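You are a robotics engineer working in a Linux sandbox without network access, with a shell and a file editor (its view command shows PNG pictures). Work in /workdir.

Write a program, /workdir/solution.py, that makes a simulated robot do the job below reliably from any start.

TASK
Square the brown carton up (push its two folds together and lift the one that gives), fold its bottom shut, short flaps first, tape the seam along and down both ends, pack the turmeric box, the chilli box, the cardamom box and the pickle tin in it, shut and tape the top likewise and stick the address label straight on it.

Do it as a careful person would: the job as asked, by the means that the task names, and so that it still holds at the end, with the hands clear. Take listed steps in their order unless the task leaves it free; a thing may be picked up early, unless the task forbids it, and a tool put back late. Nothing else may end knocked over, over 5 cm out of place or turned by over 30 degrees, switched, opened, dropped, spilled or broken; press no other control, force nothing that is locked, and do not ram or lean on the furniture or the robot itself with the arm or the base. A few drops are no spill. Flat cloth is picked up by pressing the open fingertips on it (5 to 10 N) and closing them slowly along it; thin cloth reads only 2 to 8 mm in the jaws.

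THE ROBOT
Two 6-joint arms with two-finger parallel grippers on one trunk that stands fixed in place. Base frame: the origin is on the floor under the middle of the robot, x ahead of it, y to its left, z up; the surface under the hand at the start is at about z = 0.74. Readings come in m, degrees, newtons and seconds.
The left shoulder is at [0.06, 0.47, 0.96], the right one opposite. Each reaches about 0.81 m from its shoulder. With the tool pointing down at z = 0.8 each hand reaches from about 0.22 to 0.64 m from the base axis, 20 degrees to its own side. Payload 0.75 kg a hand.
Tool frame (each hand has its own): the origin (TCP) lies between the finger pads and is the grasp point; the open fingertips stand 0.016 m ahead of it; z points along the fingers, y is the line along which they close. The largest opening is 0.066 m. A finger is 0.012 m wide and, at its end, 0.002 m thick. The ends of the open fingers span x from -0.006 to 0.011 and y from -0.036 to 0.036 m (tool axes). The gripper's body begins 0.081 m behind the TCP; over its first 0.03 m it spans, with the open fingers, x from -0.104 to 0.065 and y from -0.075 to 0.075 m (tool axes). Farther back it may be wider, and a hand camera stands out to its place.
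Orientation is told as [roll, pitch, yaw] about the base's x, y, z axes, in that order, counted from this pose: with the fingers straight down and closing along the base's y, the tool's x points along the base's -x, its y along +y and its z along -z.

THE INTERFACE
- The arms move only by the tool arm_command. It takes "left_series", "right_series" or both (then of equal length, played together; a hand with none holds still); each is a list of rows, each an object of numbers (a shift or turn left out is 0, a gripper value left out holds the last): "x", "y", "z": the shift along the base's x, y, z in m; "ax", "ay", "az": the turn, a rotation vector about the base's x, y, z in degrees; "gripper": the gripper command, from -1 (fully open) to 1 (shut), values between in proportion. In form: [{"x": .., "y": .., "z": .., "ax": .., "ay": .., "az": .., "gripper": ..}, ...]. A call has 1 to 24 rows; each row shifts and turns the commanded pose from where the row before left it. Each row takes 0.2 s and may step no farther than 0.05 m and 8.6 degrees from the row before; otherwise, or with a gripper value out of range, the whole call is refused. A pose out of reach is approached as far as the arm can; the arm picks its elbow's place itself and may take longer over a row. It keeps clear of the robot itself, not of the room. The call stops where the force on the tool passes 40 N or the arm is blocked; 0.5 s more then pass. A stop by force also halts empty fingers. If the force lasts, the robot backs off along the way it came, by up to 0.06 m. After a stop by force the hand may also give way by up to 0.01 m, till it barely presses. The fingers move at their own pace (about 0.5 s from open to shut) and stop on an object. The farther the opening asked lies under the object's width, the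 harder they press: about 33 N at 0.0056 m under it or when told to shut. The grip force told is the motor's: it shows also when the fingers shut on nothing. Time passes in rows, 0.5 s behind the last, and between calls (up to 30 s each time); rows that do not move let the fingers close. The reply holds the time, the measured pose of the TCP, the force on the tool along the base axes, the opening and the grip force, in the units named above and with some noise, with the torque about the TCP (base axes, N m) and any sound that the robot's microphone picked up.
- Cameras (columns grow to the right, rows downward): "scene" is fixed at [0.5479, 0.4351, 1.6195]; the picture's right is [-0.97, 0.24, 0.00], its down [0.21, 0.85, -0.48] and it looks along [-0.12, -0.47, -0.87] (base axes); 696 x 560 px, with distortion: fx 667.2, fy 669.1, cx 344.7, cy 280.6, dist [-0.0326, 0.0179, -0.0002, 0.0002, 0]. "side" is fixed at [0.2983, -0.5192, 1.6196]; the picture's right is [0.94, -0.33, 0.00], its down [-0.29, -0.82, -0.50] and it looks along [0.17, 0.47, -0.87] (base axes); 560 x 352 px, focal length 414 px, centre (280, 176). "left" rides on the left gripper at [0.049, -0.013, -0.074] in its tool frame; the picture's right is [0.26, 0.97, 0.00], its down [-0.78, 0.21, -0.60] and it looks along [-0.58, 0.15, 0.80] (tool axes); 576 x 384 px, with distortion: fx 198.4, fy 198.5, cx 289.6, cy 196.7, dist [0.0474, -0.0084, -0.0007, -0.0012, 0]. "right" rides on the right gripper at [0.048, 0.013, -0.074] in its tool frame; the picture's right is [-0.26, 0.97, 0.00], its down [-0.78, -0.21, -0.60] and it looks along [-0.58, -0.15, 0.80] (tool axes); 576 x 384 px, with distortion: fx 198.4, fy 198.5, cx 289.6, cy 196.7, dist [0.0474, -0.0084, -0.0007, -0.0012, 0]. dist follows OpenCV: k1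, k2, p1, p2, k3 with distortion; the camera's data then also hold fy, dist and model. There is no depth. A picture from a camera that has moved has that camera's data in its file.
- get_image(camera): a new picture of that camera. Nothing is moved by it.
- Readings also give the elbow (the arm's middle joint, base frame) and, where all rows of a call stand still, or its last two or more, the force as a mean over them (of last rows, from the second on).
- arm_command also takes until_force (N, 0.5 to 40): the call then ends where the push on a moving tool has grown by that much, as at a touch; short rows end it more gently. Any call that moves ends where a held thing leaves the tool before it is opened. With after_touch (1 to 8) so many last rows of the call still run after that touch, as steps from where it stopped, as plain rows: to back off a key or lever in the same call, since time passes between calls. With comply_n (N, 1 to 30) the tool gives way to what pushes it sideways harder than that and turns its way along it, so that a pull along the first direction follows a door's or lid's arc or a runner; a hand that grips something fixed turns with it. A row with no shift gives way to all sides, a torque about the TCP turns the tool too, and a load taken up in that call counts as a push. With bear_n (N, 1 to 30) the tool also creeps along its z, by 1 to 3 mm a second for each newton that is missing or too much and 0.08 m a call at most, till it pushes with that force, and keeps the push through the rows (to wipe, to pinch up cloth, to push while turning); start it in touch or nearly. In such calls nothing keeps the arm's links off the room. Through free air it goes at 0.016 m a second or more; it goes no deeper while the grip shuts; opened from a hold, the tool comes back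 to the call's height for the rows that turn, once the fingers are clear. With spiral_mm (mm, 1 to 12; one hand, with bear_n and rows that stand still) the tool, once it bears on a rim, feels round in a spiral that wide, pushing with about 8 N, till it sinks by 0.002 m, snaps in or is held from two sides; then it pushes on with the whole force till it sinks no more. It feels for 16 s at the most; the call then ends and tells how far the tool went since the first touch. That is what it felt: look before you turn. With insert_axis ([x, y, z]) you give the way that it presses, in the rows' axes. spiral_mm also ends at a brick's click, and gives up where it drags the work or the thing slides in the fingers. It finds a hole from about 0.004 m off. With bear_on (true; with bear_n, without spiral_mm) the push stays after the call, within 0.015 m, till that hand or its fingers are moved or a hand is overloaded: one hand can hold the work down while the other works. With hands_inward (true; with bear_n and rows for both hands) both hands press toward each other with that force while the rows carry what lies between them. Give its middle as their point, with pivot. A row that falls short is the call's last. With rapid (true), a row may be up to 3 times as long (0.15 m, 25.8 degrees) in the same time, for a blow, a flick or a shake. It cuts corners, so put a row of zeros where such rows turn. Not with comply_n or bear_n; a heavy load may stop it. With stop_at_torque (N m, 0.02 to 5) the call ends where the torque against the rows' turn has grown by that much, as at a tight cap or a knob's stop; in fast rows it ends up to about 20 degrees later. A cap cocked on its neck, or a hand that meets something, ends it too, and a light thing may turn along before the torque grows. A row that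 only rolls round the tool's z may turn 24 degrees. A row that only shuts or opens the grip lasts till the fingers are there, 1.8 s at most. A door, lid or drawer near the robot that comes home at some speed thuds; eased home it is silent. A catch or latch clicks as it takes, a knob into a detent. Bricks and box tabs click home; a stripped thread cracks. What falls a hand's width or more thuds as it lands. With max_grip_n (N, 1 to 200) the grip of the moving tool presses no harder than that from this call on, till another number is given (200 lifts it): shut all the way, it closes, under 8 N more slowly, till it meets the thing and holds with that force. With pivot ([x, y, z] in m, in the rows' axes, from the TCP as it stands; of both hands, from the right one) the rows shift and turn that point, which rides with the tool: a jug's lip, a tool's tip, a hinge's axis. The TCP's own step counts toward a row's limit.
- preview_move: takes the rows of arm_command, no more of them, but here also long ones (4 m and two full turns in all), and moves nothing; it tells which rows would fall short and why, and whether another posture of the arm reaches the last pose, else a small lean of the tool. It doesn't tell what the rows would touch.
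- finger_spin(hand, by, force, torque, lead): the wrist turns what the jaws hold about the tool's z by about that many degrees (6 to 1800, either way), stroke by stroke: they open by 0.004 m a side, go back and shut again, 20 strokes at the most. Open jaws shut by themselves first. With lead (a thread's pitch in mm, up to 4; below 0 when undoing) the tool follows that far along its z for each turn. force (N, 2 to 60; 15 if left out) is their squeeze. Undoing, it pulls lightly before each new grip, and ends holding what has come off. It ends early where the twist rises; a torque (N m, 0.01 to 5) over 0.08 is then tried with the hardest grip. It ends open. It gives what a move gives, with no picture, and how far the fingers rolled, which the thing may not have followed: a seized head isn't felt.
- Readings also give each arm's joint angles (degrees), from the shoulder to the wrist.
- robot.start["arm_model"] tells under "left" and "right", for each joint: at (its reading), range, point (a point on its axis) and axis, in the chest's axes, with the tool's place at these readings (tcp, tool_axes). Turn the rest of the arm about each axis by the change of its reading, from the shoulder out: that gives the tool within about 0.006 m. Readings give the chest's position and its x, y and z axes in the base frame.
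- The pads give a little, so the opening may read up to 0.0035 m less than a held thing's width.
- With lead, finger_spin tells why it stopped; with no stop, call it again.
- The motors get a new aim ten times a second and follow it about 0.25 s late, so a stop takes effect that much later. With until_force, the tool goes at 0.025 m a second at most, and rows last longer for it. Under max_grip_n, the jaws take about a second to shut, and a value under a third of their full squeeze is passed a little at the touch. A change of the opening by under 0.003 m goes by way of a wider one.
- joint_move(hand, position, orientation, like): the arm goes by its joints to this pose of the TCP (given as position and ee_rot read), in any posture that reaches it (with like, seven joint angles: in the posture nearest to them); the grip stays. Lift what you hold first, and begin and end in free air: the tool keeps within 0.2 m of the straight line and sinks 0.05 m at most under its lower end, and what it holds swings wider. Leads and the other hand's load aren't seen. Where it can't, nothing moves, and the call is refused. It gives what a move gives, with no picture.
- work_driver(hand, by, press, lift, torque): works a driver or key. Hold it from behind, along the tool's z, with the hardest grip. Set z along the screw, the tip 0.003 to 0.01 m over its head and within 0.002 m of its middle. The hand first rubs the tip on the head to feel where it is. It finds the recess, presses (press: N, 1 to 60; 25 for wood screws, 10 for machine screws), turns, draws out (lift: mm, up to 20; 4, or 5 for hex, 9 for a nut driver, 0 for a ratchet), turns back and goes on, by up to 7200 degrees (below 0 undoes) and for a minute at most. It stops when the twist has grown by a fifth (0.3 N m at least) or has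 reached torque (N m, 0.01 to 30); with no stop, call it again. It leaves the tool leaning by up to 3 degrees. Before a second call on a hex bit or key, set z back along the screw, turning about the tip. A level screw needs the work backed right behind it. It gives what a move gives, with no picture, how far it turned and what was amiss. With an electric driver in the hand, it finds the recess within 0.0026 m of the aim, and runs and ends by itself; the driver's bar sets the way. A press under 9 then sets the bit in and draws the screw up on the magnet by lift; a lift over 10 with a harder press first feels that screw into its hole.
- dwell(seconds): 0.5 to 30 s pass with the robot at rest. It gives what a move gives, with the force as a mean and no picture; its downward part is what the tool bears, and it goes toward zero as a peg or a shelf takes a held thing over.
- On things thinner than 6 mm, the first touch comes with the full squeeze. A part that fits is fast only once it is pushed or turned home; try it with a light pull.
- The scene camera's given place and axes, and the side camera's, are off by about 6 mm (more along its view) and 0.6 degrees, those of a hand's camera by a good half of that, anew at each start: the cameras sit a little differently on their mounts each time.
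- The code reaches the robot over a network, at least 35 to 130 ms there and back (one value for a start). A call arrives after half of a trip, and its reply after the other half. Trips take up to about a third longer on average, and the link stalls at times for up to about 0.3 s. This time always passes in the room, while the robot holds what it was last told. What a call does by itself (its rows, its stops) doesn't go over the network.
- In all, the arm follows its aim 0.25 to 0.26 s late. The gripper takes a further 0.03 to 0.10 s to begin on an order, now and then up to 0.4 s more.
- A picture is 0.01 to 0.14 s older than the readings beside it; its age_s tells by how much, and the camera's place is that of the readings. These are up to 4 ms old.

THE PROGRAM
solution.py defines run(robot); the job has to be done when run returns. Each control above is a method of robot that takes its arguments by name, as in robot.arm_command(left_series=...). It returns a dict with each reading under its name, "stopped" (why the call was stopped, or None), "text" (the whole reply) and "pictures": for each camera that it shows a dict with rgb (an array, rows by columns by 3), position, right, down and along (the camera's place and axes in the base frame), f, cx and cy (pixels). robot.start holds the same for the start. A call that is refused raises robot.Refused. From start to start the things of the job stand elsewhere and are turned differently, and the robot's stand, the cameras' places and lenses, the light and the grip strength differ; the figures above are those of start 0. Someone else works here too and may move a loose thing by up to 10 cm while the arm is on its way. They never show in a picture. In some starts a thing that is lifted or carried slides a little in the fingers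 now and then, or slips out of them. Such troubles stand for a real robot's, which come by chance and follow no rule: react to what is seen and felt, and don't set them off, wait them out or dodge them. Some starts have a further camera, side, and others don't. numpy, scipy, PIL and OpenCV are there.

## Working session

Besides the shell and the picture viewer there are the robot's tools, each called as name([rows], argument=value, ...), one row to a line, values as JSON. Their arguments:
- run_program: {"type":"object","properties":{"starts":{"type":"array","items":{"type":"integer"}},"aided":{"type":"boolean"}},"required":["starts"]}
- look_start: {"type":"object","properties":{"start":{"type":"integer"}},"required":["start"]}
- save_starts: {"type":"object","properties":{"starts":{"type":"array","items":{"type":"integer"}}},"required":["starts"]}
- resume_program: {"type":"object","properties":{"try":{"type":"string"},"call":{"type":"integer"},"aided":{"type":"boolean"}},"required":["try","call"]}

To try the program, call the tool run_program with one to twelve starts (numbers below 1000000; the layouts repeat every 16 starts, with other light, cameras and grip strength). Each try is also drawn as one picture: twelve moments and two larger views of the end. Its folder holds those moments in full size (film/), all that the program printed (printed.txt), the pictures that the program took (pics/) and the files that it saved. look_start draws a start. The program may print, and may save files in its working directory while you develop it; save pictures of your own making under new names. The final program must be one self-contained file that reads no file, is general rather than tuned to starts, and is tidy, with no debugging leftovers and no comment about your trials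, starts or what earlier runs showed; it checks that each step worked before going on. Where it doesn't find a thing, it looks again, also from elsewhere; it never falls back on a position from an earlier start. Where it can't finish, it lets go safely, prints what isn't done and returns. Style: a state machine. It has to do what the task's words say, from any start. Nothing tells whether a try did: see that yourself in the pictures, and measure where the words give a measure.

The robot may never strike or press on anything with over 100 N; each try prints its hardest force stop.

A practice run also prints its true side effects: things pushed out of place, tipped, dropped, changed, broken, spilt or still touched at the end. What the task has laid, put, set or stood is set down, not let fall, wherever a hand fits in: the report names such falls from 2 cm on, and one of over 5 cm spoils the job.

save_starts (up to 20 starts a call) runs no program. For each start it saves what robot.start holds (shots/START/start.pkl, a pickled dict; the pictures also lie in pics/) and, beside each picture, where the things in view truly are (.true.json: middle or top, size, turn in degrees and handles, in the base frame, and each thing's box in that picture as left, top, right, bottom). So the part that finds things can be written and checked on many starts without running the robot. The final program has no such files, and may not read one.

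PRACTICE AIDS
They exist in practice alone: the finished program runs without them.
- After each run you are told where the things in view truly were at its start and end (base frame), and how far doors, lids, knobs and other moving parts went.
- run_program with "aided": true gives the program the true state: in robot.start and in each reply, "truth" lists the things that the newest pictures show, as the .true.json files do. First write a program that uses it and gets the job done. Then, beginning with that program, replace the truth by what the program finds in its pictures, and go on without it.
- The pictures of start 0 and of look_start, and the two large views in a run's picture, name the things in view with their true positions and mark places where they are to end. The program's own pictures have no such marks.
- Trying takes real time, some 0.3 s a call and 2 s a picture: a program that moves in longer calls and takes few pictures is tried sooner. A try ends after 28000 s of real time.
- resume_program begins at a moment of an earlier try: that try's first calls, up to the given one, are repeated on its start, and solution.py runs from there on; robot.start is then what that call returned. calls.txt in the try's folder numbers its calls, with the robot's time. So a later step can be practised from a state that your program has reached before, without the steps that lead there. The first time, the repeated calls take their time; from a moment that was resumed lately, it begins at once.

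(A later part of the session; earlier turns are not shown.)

View /workdir/v/m0.png

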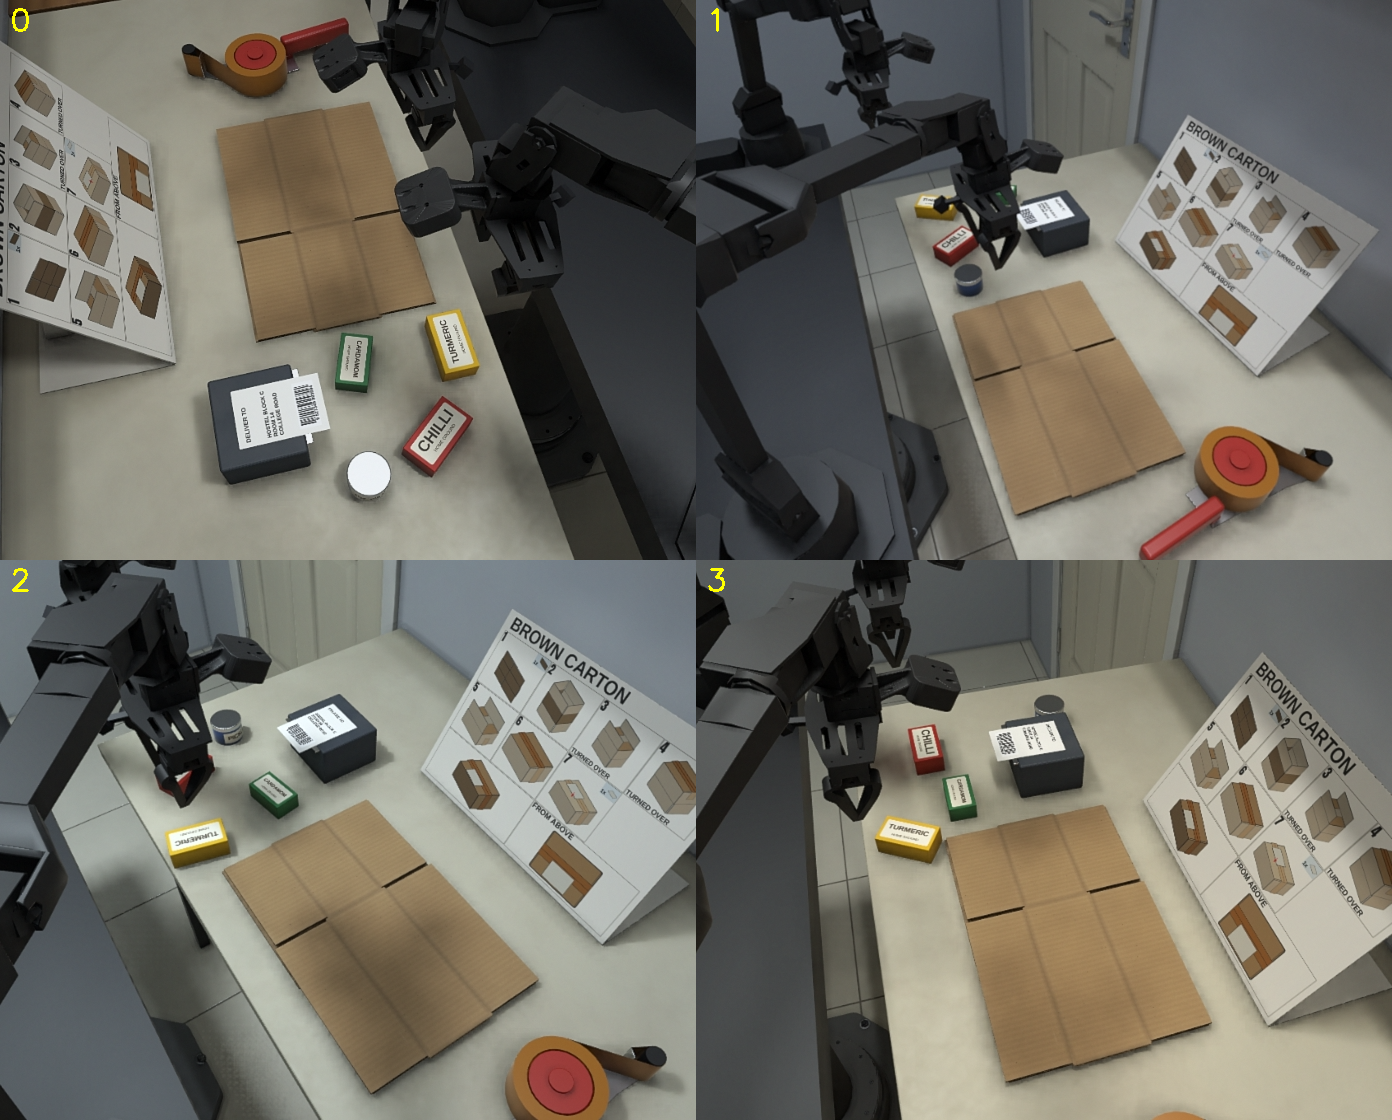

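View /workdir/v/m1.png

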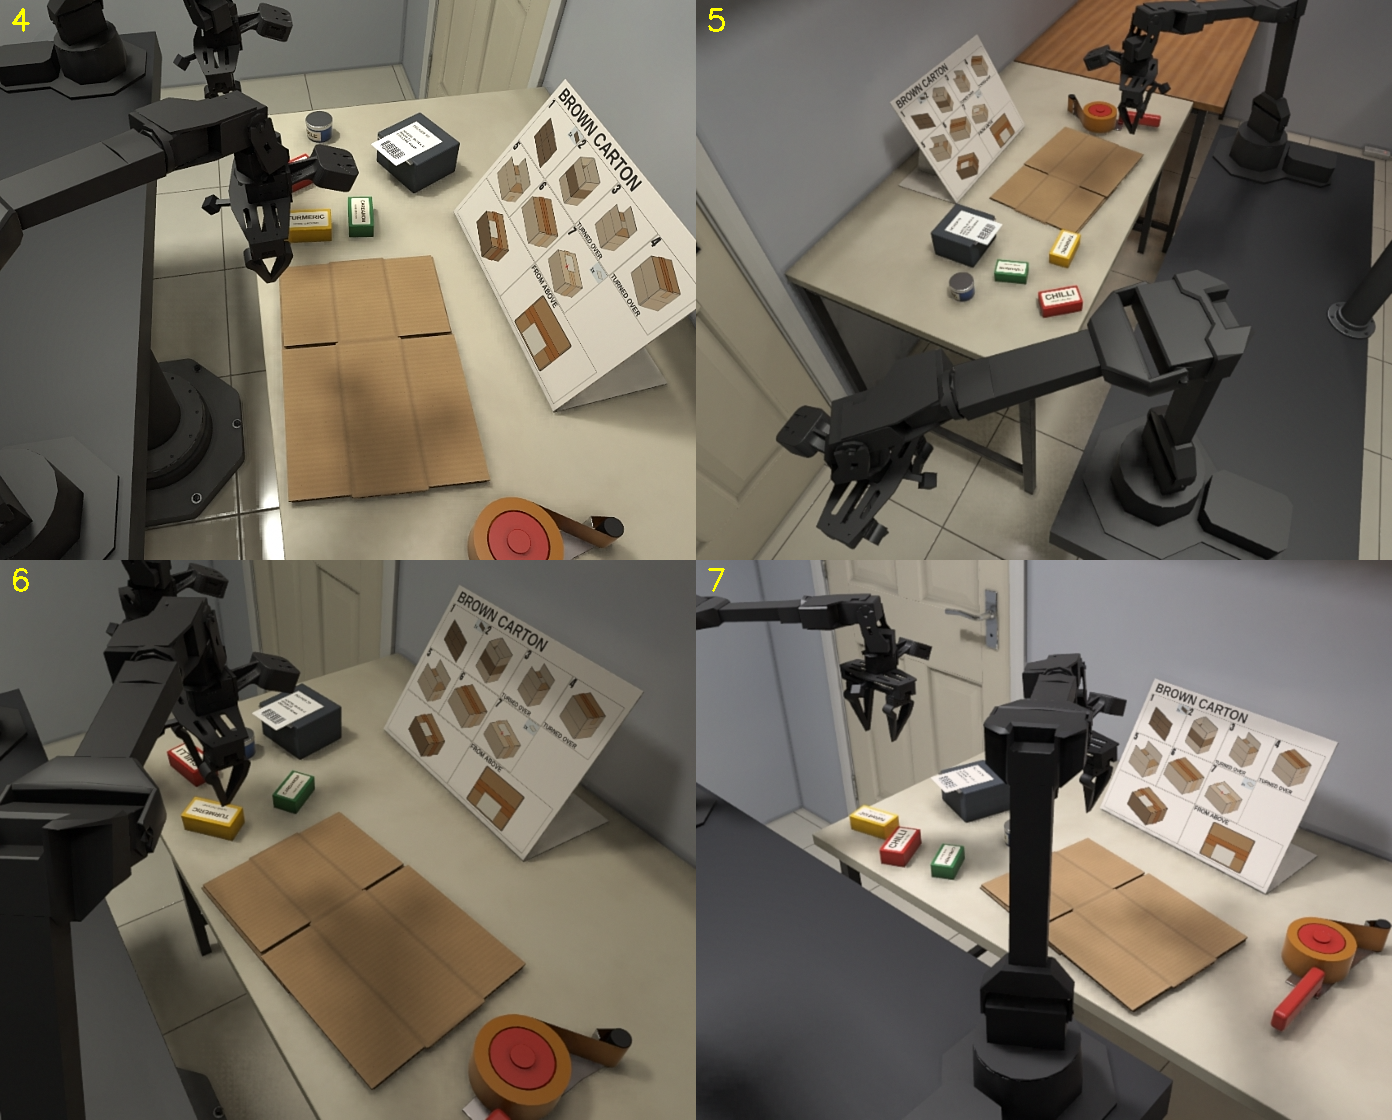

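View /workdir/v/m2.png

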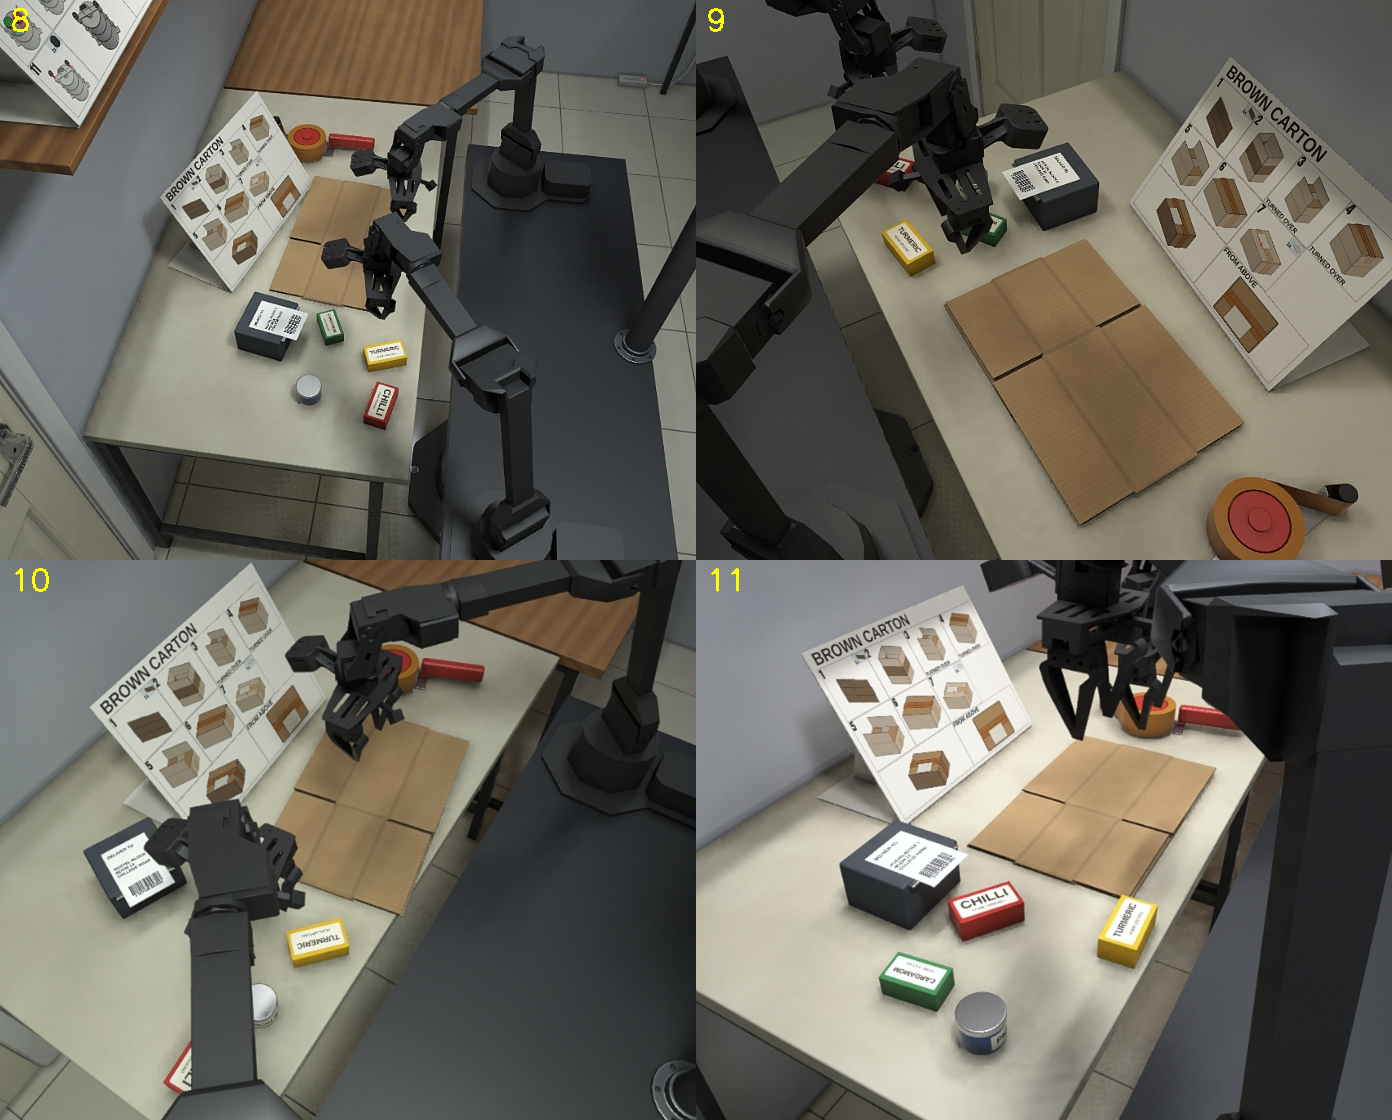

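View /workdir/v/m3.png

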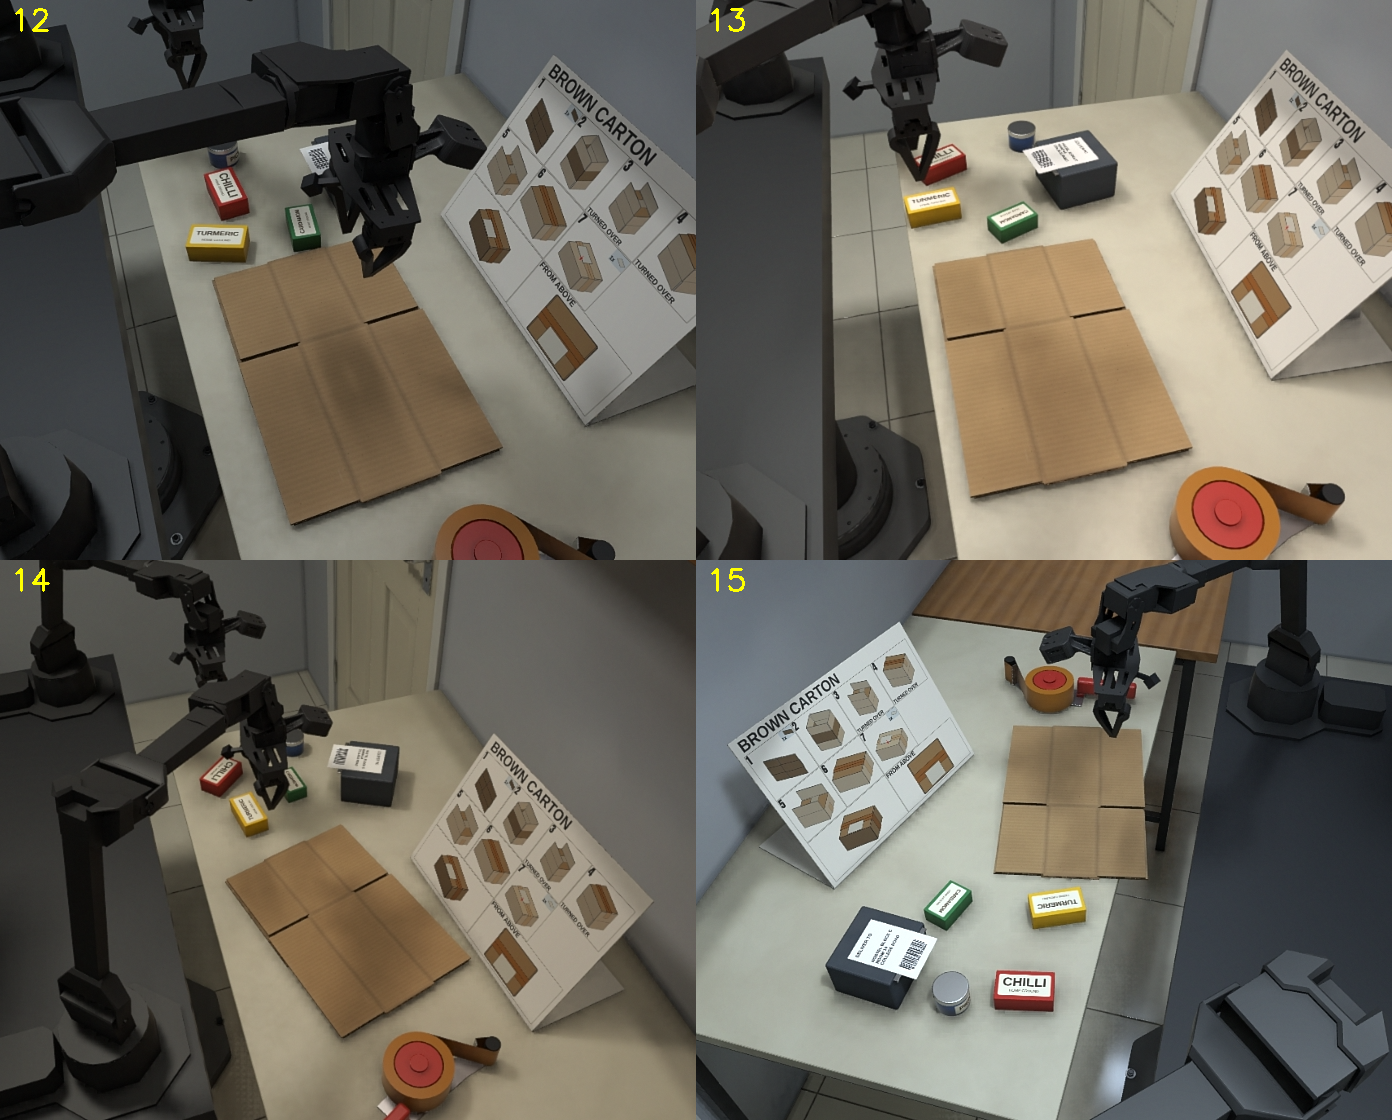

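```bash
cd /workdir && python3 -c "
import pickle,json,cv2,numpy as np
def im(i,c='scene'):
    return pickle.load(open(f'shots/{i}/start.pkl','rb'))['pictures'][c]['rgb'][:,:,::-1].copy()
a=cv2.resize(im(0)[0:120,170:370],None,fx=4,fy=4,interpolation=cv2.INTER_CUBIC)
b=cv2.resize(im(1)[410:560,430:680],(800,480),interpolation=cv2.INTER_CUBIC)
c=cv2.resize(im(7)[340:484,456:696],(800,480),interpolation=cv2.INTER_CUBIC)
d=cv2.resize(im(15)[70:178,290:470],(800,480),interpolation=cv2.INTER_CUBIC)
cv2.imwrite('v/a.png',np.vstack([np.hstack([a,b]),np.hstack([c,d])]))
"
grep -l -i 'tape' shots/*/pics/*.true.json; python3 - <<'E'
import json,glob
names=set()
for f in glob.glob('/workdir/shots/*/pics/*.true.json'):
    for t in json.load(open(f))['things']:
        names.add(t['name'])
print(names)
E
```

```text
{'chilli box', 'brown carton front bottom flap', 'brown carton left wall', 'brown carton back wall', 'label feeder', 'brown carton back top flap', 'brown carton front top flap', 'brown carton inside', 'brown carton left top flap', 'brown carton back bottom flap', 'turmeric box', 'brown carton right bottom flap', 'address label', 'brown carton right top flap', 'brown carton', 'cardamom box', 'carton leaflet', 'brown carton right wall', 'brown carton left bottom flap', 'pickle tin'}
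```

View /workdir/v/a.png

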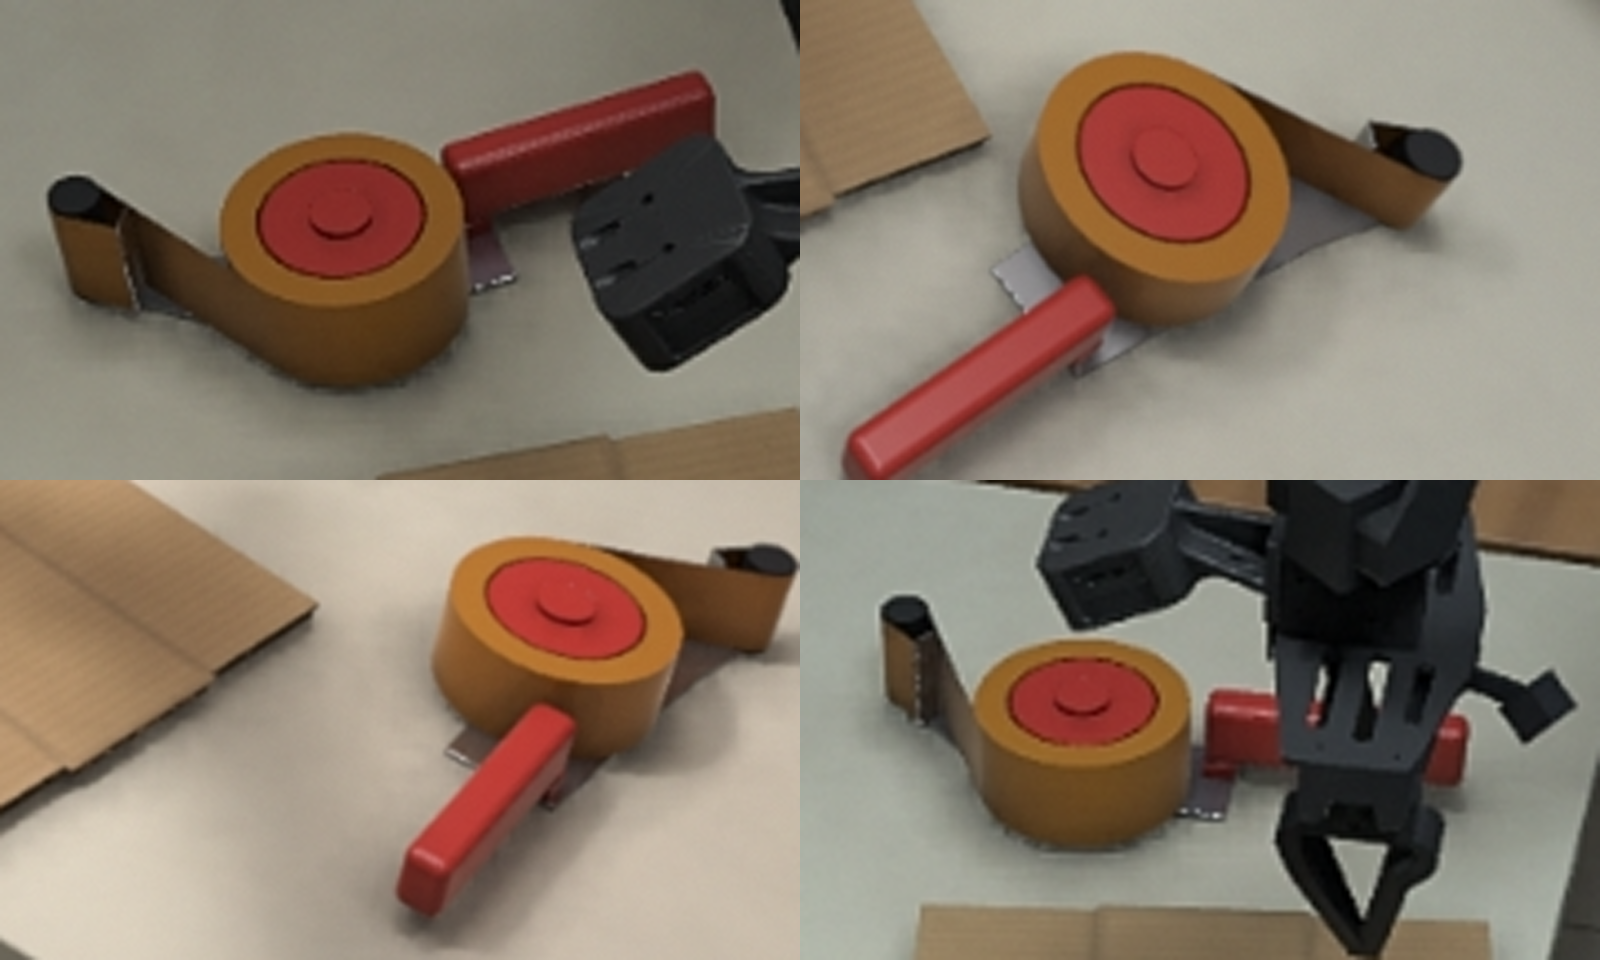

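```bash
cd /workdir && mkdir -p dev && cat > dev/lib0.py <<'E'
import numpy as np, json, pickle, time
import cv2
from scipy.spatial.transform import Rotation as Rot
np.set_printoptions(precision=4, suppress=True, linewidth=160)
R0 = np.array([[-1., 0, 0], [0, 1, 0], [0, 0, -1]])
def unit(v):
    v = np.asarray(v, float); return v / np.linalg.norm(v)
def rpy2R(rpy): return Rot.from_euler('xyz', rpy, degrees=True).as_matrix() @ R0
def R2rpy(R): return Rot.from_matrix(R @ R0.T).as_euler('xyz', degrees=True)
def rot(axis, deg): return Rot.from_rotvec(unit(axis) * np.radians(deg)).as_matrix()
def frame(z, x):
    z = unit(z); x = np.asarray(x, float); x = unit(x - z * (x @ z))
    return np.column_stack([x, np.cross(z, x), z])
class Bot:
    def __init__(s, robot):
        s.r = robot; s.last = robot.start
        s.cmd = {h: s.pose(h) for h in ('left', 'right')}
    def pose(s, h): return np.array(s.last[h + '_position']), rpy2R(s.last[h + '_ee_rot'])
    def show(s, tag=''):
        for h in ('left', 'right'):
            p, R = s.pose(h); pc, Rc = s.cmd[h]
            print(tag, h, 't', s.last['t'], p, 'err', (p - pc) * 1000, np.degrees(Rot.from_matrix(R @ Rc.T).as_rotvec()).round(1), 'F', s.last[h + '_ft_force'], 'q', s.last[h + '_joint angles'], 'w', s.last[h+'_gripper_width'], s.last['stopped'])
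    def move(s, left=None, right=None, step=0.03, ang=6, still=0, **kw):
        goals = {h: g for h, g in (('left', left), ('right', right)) if g is not None}
        n = 1; d = {}
        for h, g in goals.items():
            p, R = s.cmd[h]
            gp = p if g[0] is None else np.array(g[0], float); gR = R if g[1] is None else g[1]
            d[h] = (gp - p, np.degrees(Rot.from_matrix(gR @ R.T).as_rotvec()), g[2] if len(g) > 2 else None)
            n = max(n, int(np.ceil(np.linalg.norm(d[h][0]) / step)), int(np.ceil(np.linalg.norm(d[h][1]) / ang)))
            s.cmd[h] = (gp, gR)
        ser = {}
        for h, (dp, dr, g) in d.items():
            row = dict(zip(('x', 'y', 'z', 'ax', 'ay', 'az'), map(float, np.r_[dp, dr] / n)))
            if g is not None: row['gripper'] = g
            ser[h] = [row] * n + [{'x': 0.0}] * still
        for i in range(0, n + still, 24):
            s.last = s.r.arm_command(**{h + '_series': v[i:i + 24] for h, v in ser.items()}, **kw)
            if s.last['stopped']: print('STOPPED', s.last['stopped']); break
        return s.last
E
cat > dev/e1.py <<'E'
def run(robot):
    b = Bot(robot)
    print([m for m in dir(robot) if not m.startswith('_')])
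    print(json.dumps(robot.start.get('truth')))
    t0=time.time()
    r = b.move(left=([0.35, 0.35, 1.05], R0), right=([0.42, -0.5, 0.98], R0))
    print('real', time.time()-t0)
    print(r['text']); print(list(r), list(r['pictures']))
    b.show('a')
    r = b.move(right=(None, None), still=3); b.show('still')
    r = b.move(right=(None, None), still=3); b.show('still')
    t0=time.time()
    r = robot.get_image(camera='right'); print(r['text'], list(r)); print(json.dumps(r.get('truth')))
    print('real', time.time()-t0)
    r = robot.get_image(camera='scene'); print(json.dumps(r.get('truth')))
    r = robot.get_image(camera='side')
    b.move(right=([0.55, -0.53, 0.87], rot([0,1,0],0) @ R0)); b.show('b')
    robot.get_image(camera='right')
    b.move(right=([0.58, -0.45, 0.85], rot([1,0,0],-25) @ R0)); b.show('c')
    robot.get_image(camera='right')
    b.move(right=([0.45, -0.25, 1.0], R0)); b.show('d')
    b.move(right=([0.60, -0.12, 0.98], rot([0,1,0],-50) @ R0)); b.show('e')
    r=robot.get_image(camera='right'); print(json.dumps(r.get('truth')))
    robot.get_image(camera='scene'); robot.get_image(camera='side')
    print(robot.preview_move(right_series=[{'x':0.3},{'z':-0.2,'ay':-60}])['text'])
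E
cat dev/lib0.py dev/e1.py > solution.py
```

```text
(no output)
```

run_program(starts=[0], aided=true)

```text
start 0: the program ran to its end; ended at 15 s after 16 calls; force stops 0; side effects: none; picture: runs/002_start0/film.png
truly, at the start (base frame, m): brown carton middle [0.446, -0.085, 0.742], turned -90.0 degrees; turmeric box middle [0.313, 0.108, 0.757], turned -90.0 degrees; brown carton inside top [0.401, -0.085, 0.828], turned -90.0 degrees; chilli box middle [0.371, 0.229, 0.757], turned -142.0 degrees; cardamom box middle [0.453, 0.101, 0.755], turned 70.0 degrees; pickle tin middle [0.473, 0.26, 0.761], turned 174.0 degrees; address label middle [0.566, 0.165, 0.815], turned -90.0 degrees; brown carton left bottom flap middle [0.356, -0.05, 0.749], turned to 0.0 degrees (shut 90.0, open 0.0); brown carton front bottom flap middle [0.352, -0.085, 0.742], turned to 0.0 degrees (shut 90.0, open 0.0); brown carton left wall middle [0.446, -0.05, 0.749], turned to 2.0 degrees (shut 90.0, open 0.0); brown carton back bottom flap middle [0.352, -0.255, 0.752], turned to 0.0 degrees (shut 90.0, open 0.0); brown carton back wall middle [0.446, -0.255, 0.752], turned to 178.0 degrees (shut 90.0, open 0.0); brown carton left top flap middle [0.536, -0.05, 0.749], turned to 0.0 degrees (shut 90.0, open 0.0); brown carton front top flap middle [0.54, -0.085, 0.742], turned to 0.0 degrees (shut 90.0, open 0.0); brown carton back top flap middle [0.54, -0.255, 0.752], turned to 0.0 degrees (shut 90.0, open 0.0); label feeder middle [0.592, 0.165, 0.777], turned -90.0 degrees
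truly, at the end (base frame, m): brown carton middle [0.446, -0.085, 0.742], turned -90.0 degrees; turmeric box middle [0.313, 0.108, 0.757], turned -90.0 degrees; brown carton inside top [0.401, -0.085, 0.828], turned -90.0 degrees; chilli box middle [0.371, 0.229, 0.757], turned -142.0 degrees; cardamom box middle [0.453, 0.101, 0.755], turned 70.0 degrees; pickle tin middle [0.473, 0.26, 0.761], turned 174.0 degrees; address label middle [0.566, 0.165, 0.815], turned -90.0 degrees; brown carton front top flap middle [0.54, -0.085, 0.742], turned to 0.0 degrees (shut 90.0, open 0.0); brown carton left top flap middle [0.536, -0.05, 0.749], turned to 0.0 degrees (shut 90.0, open 0.0); carton leaflet middle [0.795, -0.17, 0.873], turned -90.0 degrees; brown carton back top flap middle [0.54, -0.255, 0.752], turned to 0.0 degrees (shut 90.0, open 0.0); brown carton left wall middle [0.446, -0.05, 0.749], turned to 2.0 degrees (shut 90.0, open 0.0); brown carton back wall middle [0.446, -0.255, 0.752], turned to 178.0 degrees (shut 90.0, open 0.0); brown carton left bottom flap middle [0.356, -0.05, 0.749], turned to 0.0 degrees (shut 90.0, open 0.0); brown carton front bottom flap middle [0.352, -0.085, 0.742], turned to 0.0 degrees (shut 90.0, open 0.0); label feeder middle [0.592, 0.165, 0.777], turned -90.0 degrees
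truly, parts that move: brown carton left bottom flap turns from 90 (shut) to 0 (open) degrees: 0 at the start, 0 to 0 on the way, 0 at the end; brown carton front bottom flap turns from 90 (shut) to 0 (open) degrees: 0 at the start, 0 to 0 on the way, 0 at the end; brown carton left wall turns from 90 (shut) to 0 (open) degrees: 2 at the start, 2 to 2 on the way, 2 at the end; brown carton back bottom flap turns from 90 (shut) to 0 (open) degrees: 0 at the start, 0 to 0 on the way, 0 at the end; brown carton back wall turns from 90 (shut) to 0 (open) degrees: 178 at the start, 178 to 178 on the way, 178 at the end; brown carton left top flap turns from 90 (shut) to 0 (open) degrees: 0 at the start, 0 to 0 on the way, 0 at the end; brown carton front top flap turns from 90 (shut) to 0 (open) degrees: 0 at the start, 0 to 0 on the way, 0 at the end; brown carton back top flap turns from 90 (shut) to 0 (open) degrees: 0 at the start, 0 to 0 on the way, 0 at the end
": "chilli box", "centre": [0.371, 0.229, 0.757], "size": [0.09, 0.05, 0.034], "yaw": -142.0, "tilt": 0, "foot_top_z": [0.74, 0.774]}, {"name": "cardamom box", "centre": [0.453, 0.101, 0.755], "size": [0.075, 0.045, 0.03], "yaw": 70.0, "tilt": 0, "foot_top_z": [0.74, 0.77]}, {"name": "pickle tin", "centre": [0.473, 0.26, 0.761], "size": [0.056, 0.056, 0.042], "yaw": 174.0, "tilt": 0, "foot_top_z": [0.74, 0.782]}, {"name": "address label", "centre": [0.566, 0.165, 0.815], "size": [0.076, 0.114, 0.0], "yaw": -90.0, "tilt": 0, "foot_top_z": [0.814, 0.816]}, {"name": "brown carton front top flap", "centre": [0.54, -0.085, 0.742], "handles": [[0.575, -0.085, 0.742]], "moves": "turns", "axis": [0.0, -1.0, 0.0], "pivot": [0.497, -0.085, 0.742], "now": 0.0, "shut_open": [90.0, 0.0]}, {"name": "brown carton left top flap",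 "centre": [0.536, -0.05, 0.749], "handles": [[0.571, -0.05, 0.749]], "moves": "turns", "axis": [0.0, 1.0, -0.03], "pivot": [0.493, -0.05, 0.749], "now": 0.0, "shut_open": [90.0, 0.0]}, {"name": "carton leaflet", "centre": [0.795, -0.17, 0.873], "size": [0.42, 0.193, 0.265], "yaw": -90.0, "tilt": 0, "foot_top_z": [0.74, 1.005]}, {"name": "brown carton back top flap", "centre": [0.54, -0.255, 0.752], "handles": [[0.575, -0.255, 0.752]], "moves": "turns", "axis": [0.0, 1.0, 0.0], "pivot": [0.497, -0.255, 0.752], "now": 0.0, "shut_open": [90.0, 0.0]}, {"name": "brown carton left wall", "centre": [0.446, -0.05, 0.749], "moves": "turns", "axis": [-1.0, 0.0, 0.0], "pivot": [0.446, -0.135, 0.75], "now": 2.0, "shut_open": [90.0, 0.0]}, {"name": "brown carton back wall", "centre": [0.446, -0.255, 0.752], "moves": "turns", "axis": [-1.0, 0.0, 0.0], "pivot": [0.446, -0.375, 0.75], "now": 178.0, "shut_open": [90.0, 0.0]}, {"name": "brown carton left bottom flap", "centre": [0.356, -0.05, 0.749], "handles": [[0.321, -0.077, 0.75]], "moves": "turns", "axis": [0.0, -1.0, 0.03], "pivot": [0.399, -0.05, 0.749], "now": 0.0, "shut_open": [90.0, 0.0]}, {"name": "brown carton front bottom flap", "centre": [0.352, -0.085, 0.742], "handles": [[0.317, -0.046, 0.742]], "moves": "turns", "axis": [0.0, 1.0, 0.0], "pivot": [0.395, -0.085, 0.742], "now": 0.0, "shut_open": [90.0, 0.0]}, {"name": "label feeder", "centre": [0.592, 0.165, 0.777], "size": [0.12, 0.118, 0.075], "yaw": -90.0, "tilt": 0, "foot_top_z": [0.74, 0.815]}]
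right hand would fall short: row 1, 2 (row 1: the arm is stretched; short by 0.216 m and 0.0 degrees; no clear posture reaches the last pose from here)
```

```bash
cd /workdir; ls -R runs | head -80; cut -c1-400 runs/002_start0/printed.txt; cat runs/002_start0/calls.txt | cut -c1-300
```

```text
runs:
002_start0

runs/002_start0:
calls.txt
film
film.png
pics
printed.txt
solution.py

runs/002_start0/film:
00_0s.png
01_0s.png
02_6s.png
03_6s.png
04_6s.png
05_6s.png
06_12s.png
07_12s.png
08_15s.png
09_15s.png
10_15s.png
11_15s.png

runs/002_start0/pics:
000_left.json
000_left.png
000_right.json
000_right.png
000_scene.json
000_scene.png
000_side.json
000_side.png
005_right.json
005_right.png
006_scene.json
006_scene.png
007_side.json
007_side.png
009_right.json
009_right.png
011_right.json
011_right.png
015_right.json
015_right.png
016_scene.json
016_scene.png
017_side.json
017_side.png
['Refused', 'start']
[{"name": "brown carton", "centre": [0.446, -0.085, 0.742], "size": [0.24, 0.101, 0.004], "yaw": -90.0, "tilt": 0, "foot_top_z": [0.74, 0.743]}, {"name": "turmeric box", "centre": [0.313, 0.108, 0.757], "size": [0.09, 0.05, 0.034], "yaw": -90.0, "tilt": 0, "foot_top_z": [0.74, 0.774]}, {"name": "brown carton inside", "top": [0.401, -0.085, 0.828], "size": [0.228, 0.158], "yaw": -90.0}, {"name": "c
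real 4.06852126121521
t: 3.4
left_position: [0.3514, 0.3487, 1.0512]
left_ee_rot: [-0.3, 0.3, -0.1]
left_ft_force: [7.2, -2.4, 2.3]
left_torque: [0.05, -0.03, 0.08]
left_gripper_width: 0.0661
left_finger_force: 0.1
left_joint angles: [22.4, -8.1, 0.0, 100.9, 0.4, 87.4, 22.2]
left_elbow: [0.0735, 0.4641, 1.2639]
right_position: [0.4154, -0.4976, 0.9827]
right_ee_rot: [0.9, 0.7, -0.3]
right_ft_force: [-8.9, 1.1, -2.6]
right_torque: [0.0, 0.09, -0.09]
right_gripper_width: 0.0657
right_finger_force: 0.0
right_joint angles: [-4.9, 1.8, 0.0, 102.8, 0.8, 76.2, -4.8]
right_elbow: [0.1289, -0.4742, 1.2592]
left joints allow a turn about the tool's z of: [190.0, -150.0]
right joints allow a turn about the tool's z of: [180.0, -170.0]
chest position: [-0.0, -0.0001, 0.9602]
chest axes: [[1.0, 0.0, 0.0], [0.0, 1.0, 0.0], [0.0, 0.0, 1.0]]
['stopped', 'text', 't', 'left_position', 'left_ee_rot', 'left_ft_force', 'left_torque', 'left_gripper_width', 'left_finger_force', 'left_joint angles', 'left_elbow', 'right_position', 'right_ee_rot', 'right_ft_force', 'right_torque', 'right_gripper_width', 'right_finger_force', 'right_joint angles', 'right_elbow', "left joints allow a turn about the tool's z of", "right joints allow a turn about 
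a left t 3.4 [0.3514 0.3487 1.0512] err [ 1.4 -1.3  1.2] [-0.3  0.3 -0.1] F [7.2, -2.4, 2.3] q [22.4, -8.1, 0.0, 100.9, 0.4, 87.4, 22.2] w 0.0661 None
a right t 3.4 [ 0.4154 -0.4976  0.9827] err [-4.6  2.4  2.7] [ 0.9  0.7 -0.3] F [-8.9, 1.1, -2.6] q [-4.9, 1.8, 0.0, 102.8, 0.8, 76.2, -4.8] w 0.0657 None
still left t 4.8 [0.3512 0.3488 1.0511] err [ 1.2 -1.2  1.1] [-0.3  0.3 -0.2] F [6.0, -2.8, 2.7] q [22.4, -8.1, 0.0, 100.9, 0.4, 87.4, 22.1] w 0.0661 None
still right t 4.8 [ 0.4165 -0.4975  0.9826] err [-3.5  2.5  2.6] [ 0.9  0.6 -0.2] F [-7.1, 1.6, -1.8] q [-4.9, 2.0, 0.0, 102.6, 0.9, 76.2, -4.9] w 0.0657 None
still left t 6.1 [0.351  0.3489 1.051 ] err [ 1.  -1.1  1. ] [-0.3  0.3 -0.2] F [5.0, -3.7, 2.0] q [22.4, -8.1, 0.0, 101.0, 0.4, 87.4, 22.1] w 0.0661 None
still right t 6.1 [ 0.4167 -0.4976  0.9827] err [-3.3  2.4  2.7] [ 0.9  0.6 -0.2] F [-6.2, 0.9, -2.1] q [-4.9, 2.0, 0.0, 102.6, 0.9, 76.2, -5.0] w 0.0657 None
taken ['stopped', 'text', 'taken', 'truth', 'pictures']
[{"name": "brown carton", "centre": [0.446, -0.085, 0.742], "size": [0.24, 0.101, 0.004], "yaw": -90.0, "tilt": 0, "foot_top_z": [0.74, 0.743]}, {"name": "turmeric box", "centre": [0.313, 0.108, 0.757], "size": [0.09, 0.05, 0.034], "yaw": -90.0, "tilt": 0, "foot_top_z": [0.74, 0.774]}, {"name": "brown carton inside", "top": [0.401, -0.085, 0.828], "size": [0.228, 0.158], "yaw": -90.0}, {"name": "c
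real 1.616154670715332
[{"name": "brown carton", "centre": [0.446, -0.085, 0.742], "size": [0.24, 0.101, 0.004], "yaw": -90.0, "tilt": 0, "foot_top_z": [0.74, 0.743]}, {"name": "turmeric box", "centre": [0.313, 0.108, 0.757], "size": [0.09, 0.05, 0.034], "yaw": -90.0, "tilt": 0, "foot_top_z": [0.74, 0.774]}, {"name": "brown carton inside", "top": [0.401, -0.085, 0.828], "size": [0.228, 0.158], "yaw": -90.0}, {"name": "c
b left t 8.1 [0.3509 0.349  1.051 ] err [ 0.9 -1.   1. ] [-0.3  0.4 -0.2] F [5.8, -2.7, 1.3] q [22.4, -8.2, 0.0, 101.0, 0.4, 87.4, 22.1] w 0.0661 None
b right t 8.1 [ 0.5433 -0.5279  0.8721] err [-6.7  2.1  2.1] [ 1.1  0.7 -0.1] F [-11.7, 1.4, -0.4] q [-7.2, 32.3, 0.0, 79.2, 1.1, 69.4, -7.6] w 0.0657 None
c left t 9.8 [0.3507 0.349  1.0507] err [ 0.7 -1.   0.7] [-0.3  0.4 -0.2] F [5.3, -1.9, 2.1] q [22.3, -8.2, 0.0, 101.0, 0.4, 87.4, 22.1] w 0.0661 None
c right t 9.8 [ 0.5747 -0.4497  0.8515] err [-5.3  0.3  1.5] [1.3 0.7 0.8] F [-11.7, -2.3, 0.9] q [11.0, 42.2, 0.0, 68.8, -24.0, 75.4, 17.5] w 0.0657 None
d left t 12.4 [0.3506 0.3491 1.0507] err [ 0.6 -0.9  0.7] [-0.3  0.4 -0.2] F [3.7, -1.4, 1.9] q [22.3, -8.2, 0.0, 101.1, 0.4, 87.4, 22.1] w 0.0661 None
d right t 12.4 [ 0.4504 -0.2526  0.9918] err [ 0.4 -2.6 -8.2] [-0.2  1.5  0.4] F [1.1, 0.8, -2.1] q [28.9, 18.9, 0.0, 77.4, 0.6, 85.1, 28.4] w 0.0657 None
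e left t 14.8 [0.3505 0.3492 1.0507] err [ 0.5 -0.8  0.7] [-0.3  0.4 -0.1] F [3.9, -0.9, 1.1] q [22.3, -8.2, 0.0, 101.1, 0.4, 87.4, 22.1] w 0.0661 None
e right t 14.8 [ 0.5991 -0.1234  0.9757] err [-0.9 -3.4 -4.3] [-0.3  1.   0.5] F [-9.9, -9.1, -0.8] q [41.7, 36.4, 0.0, 65.0, -43.2, 46.9, 62.4] w 0.0657 None
[{"name": "brown carton", "centre": [0.446, -0.085, 0.742], "size": [0.24, 0.101, 0.004], "yaw": -90.0, "tilt": 0, "foot_top_z": [0.74, 0.743]}, {"name": "turmeric box", "centre": [0.313, 0.108, 0.757], "size": [0.09, 0.05, 0.034], "yaw": -90.0, "tilt": 0, "foot_top_z": [0.74, 0.774]}, {"name": "brown carton inside", "top": [0.401, -0.085, 0.828], "size": [0.228, 0.158], "yaw": -90.0}, {"name": "c
right hand would fall short: row 1, 2 (row 1: the arm is stretched; short by 0.216 m and 0.0 degrees; no clear posture reaches the last pose from here)
1 3.4 s arm_command
2 4.8 s arm_command
3 6.1 s arm_command
4 6.2 s get_image
5 6.3 s get_image
6 6.3 s get_image
7 8.1 s arm_command
8 8.2 s get_image
9 9.8 s arm_command
10 9.8 s get_image
11 12.4 s arm_command
12 14.8 s arm_command
13 14.9 s get_image
14 14.9 s get_image
15 15.0 s get_image
16 15.1 s preview_move
```

View /workdir/runs/002_start0/film.png

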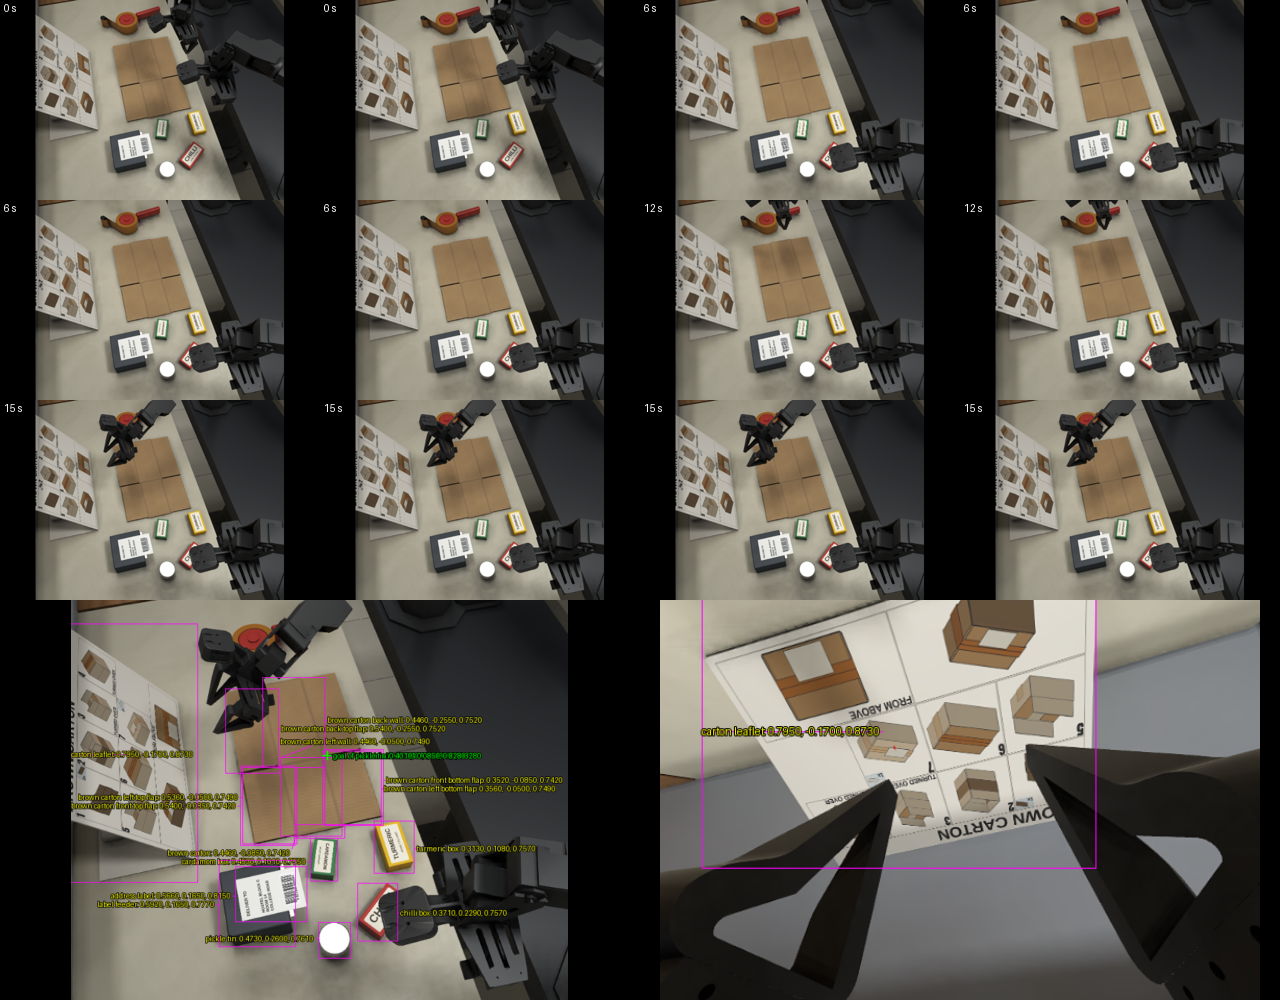

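```bash
cd /workdir && cat > dev/mont.py <<'E'
#!/usr/bin/env python3
"""mont.py out cols scale files...  (file[:x0,y0,x1,y1])"""
import sys,cv2,numpy as np,os
out,cols,sc=sys.argv[1],int(sys.argv[2]),float(sys.argv[3])
ims=[]
for f in sys.argv[4:]:
    crop=None
    if ':' in f: f,c=f.split(':'); crop=list(map(int,c.split(',')))
    im=cv2.imread(f)
    if crop: im=im[crop[1]:crop[3],crop[0]:crop[2]]
    im=cv2.resize(im,None,fx=sc,fy=sc,interpolation=cv2.INTER_CUBIC if sc>1 else cv2.INTER_AREA)
    g=float(os.environ.get('G',0.8))
    im=(255*(im/255.)**g).astype(np.uint8)
    cv2.putText(im,os.path.basename(f)[:-4],(4,14),0,0.5,(0,255,255),1)
    ims.append(im)
H=max(i.shape[0] for i in ims);W=max(i.shape[1] for i in ims)
rows=(len(ims)+cols-1)//cols
M=np.zeros((rows*H,cols*W,3),np.uint8)
for k,i in enumerate(ims): M[k//cols*H:k//cols*H+i.shape[0],k%cols*W:k%cols*W+i.shape[1]]=i
cv2.imwrite(out,M); print(M.shape)
E
chmod +x dev/mont.py; P=runs/002_start0/pics; dev/mont.py v/a.png 2 1.3 $P/005_right.png $P/009_right.png $P/011_right.png $P/015_right.png
python3 -c "
import pickle,cv2,numpy as np
im=pickle.load(open('shots/6/start.pkl','rb'))['pictures']['scene']['rgb'][:,:,::-1].copy()
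im=pickle.load(open('shots/4/start.pkl','rb'))['pictures']['scene']['rgb'][:,:,::-1].copy()
H=cv2.getPerspectiveTransform(np.float32([[565,80],[745,268],[555,410],[455,215]]),np.float32([[0,0],[1200,0],[1200,850],[0,850]]))
cv2.imwrite('v/b.png',cv2.warpPerspective(im,H,(1200,850),flags=cv2.INTER_CUBIC))
"
```

```text
(998, 1498, 3)
```

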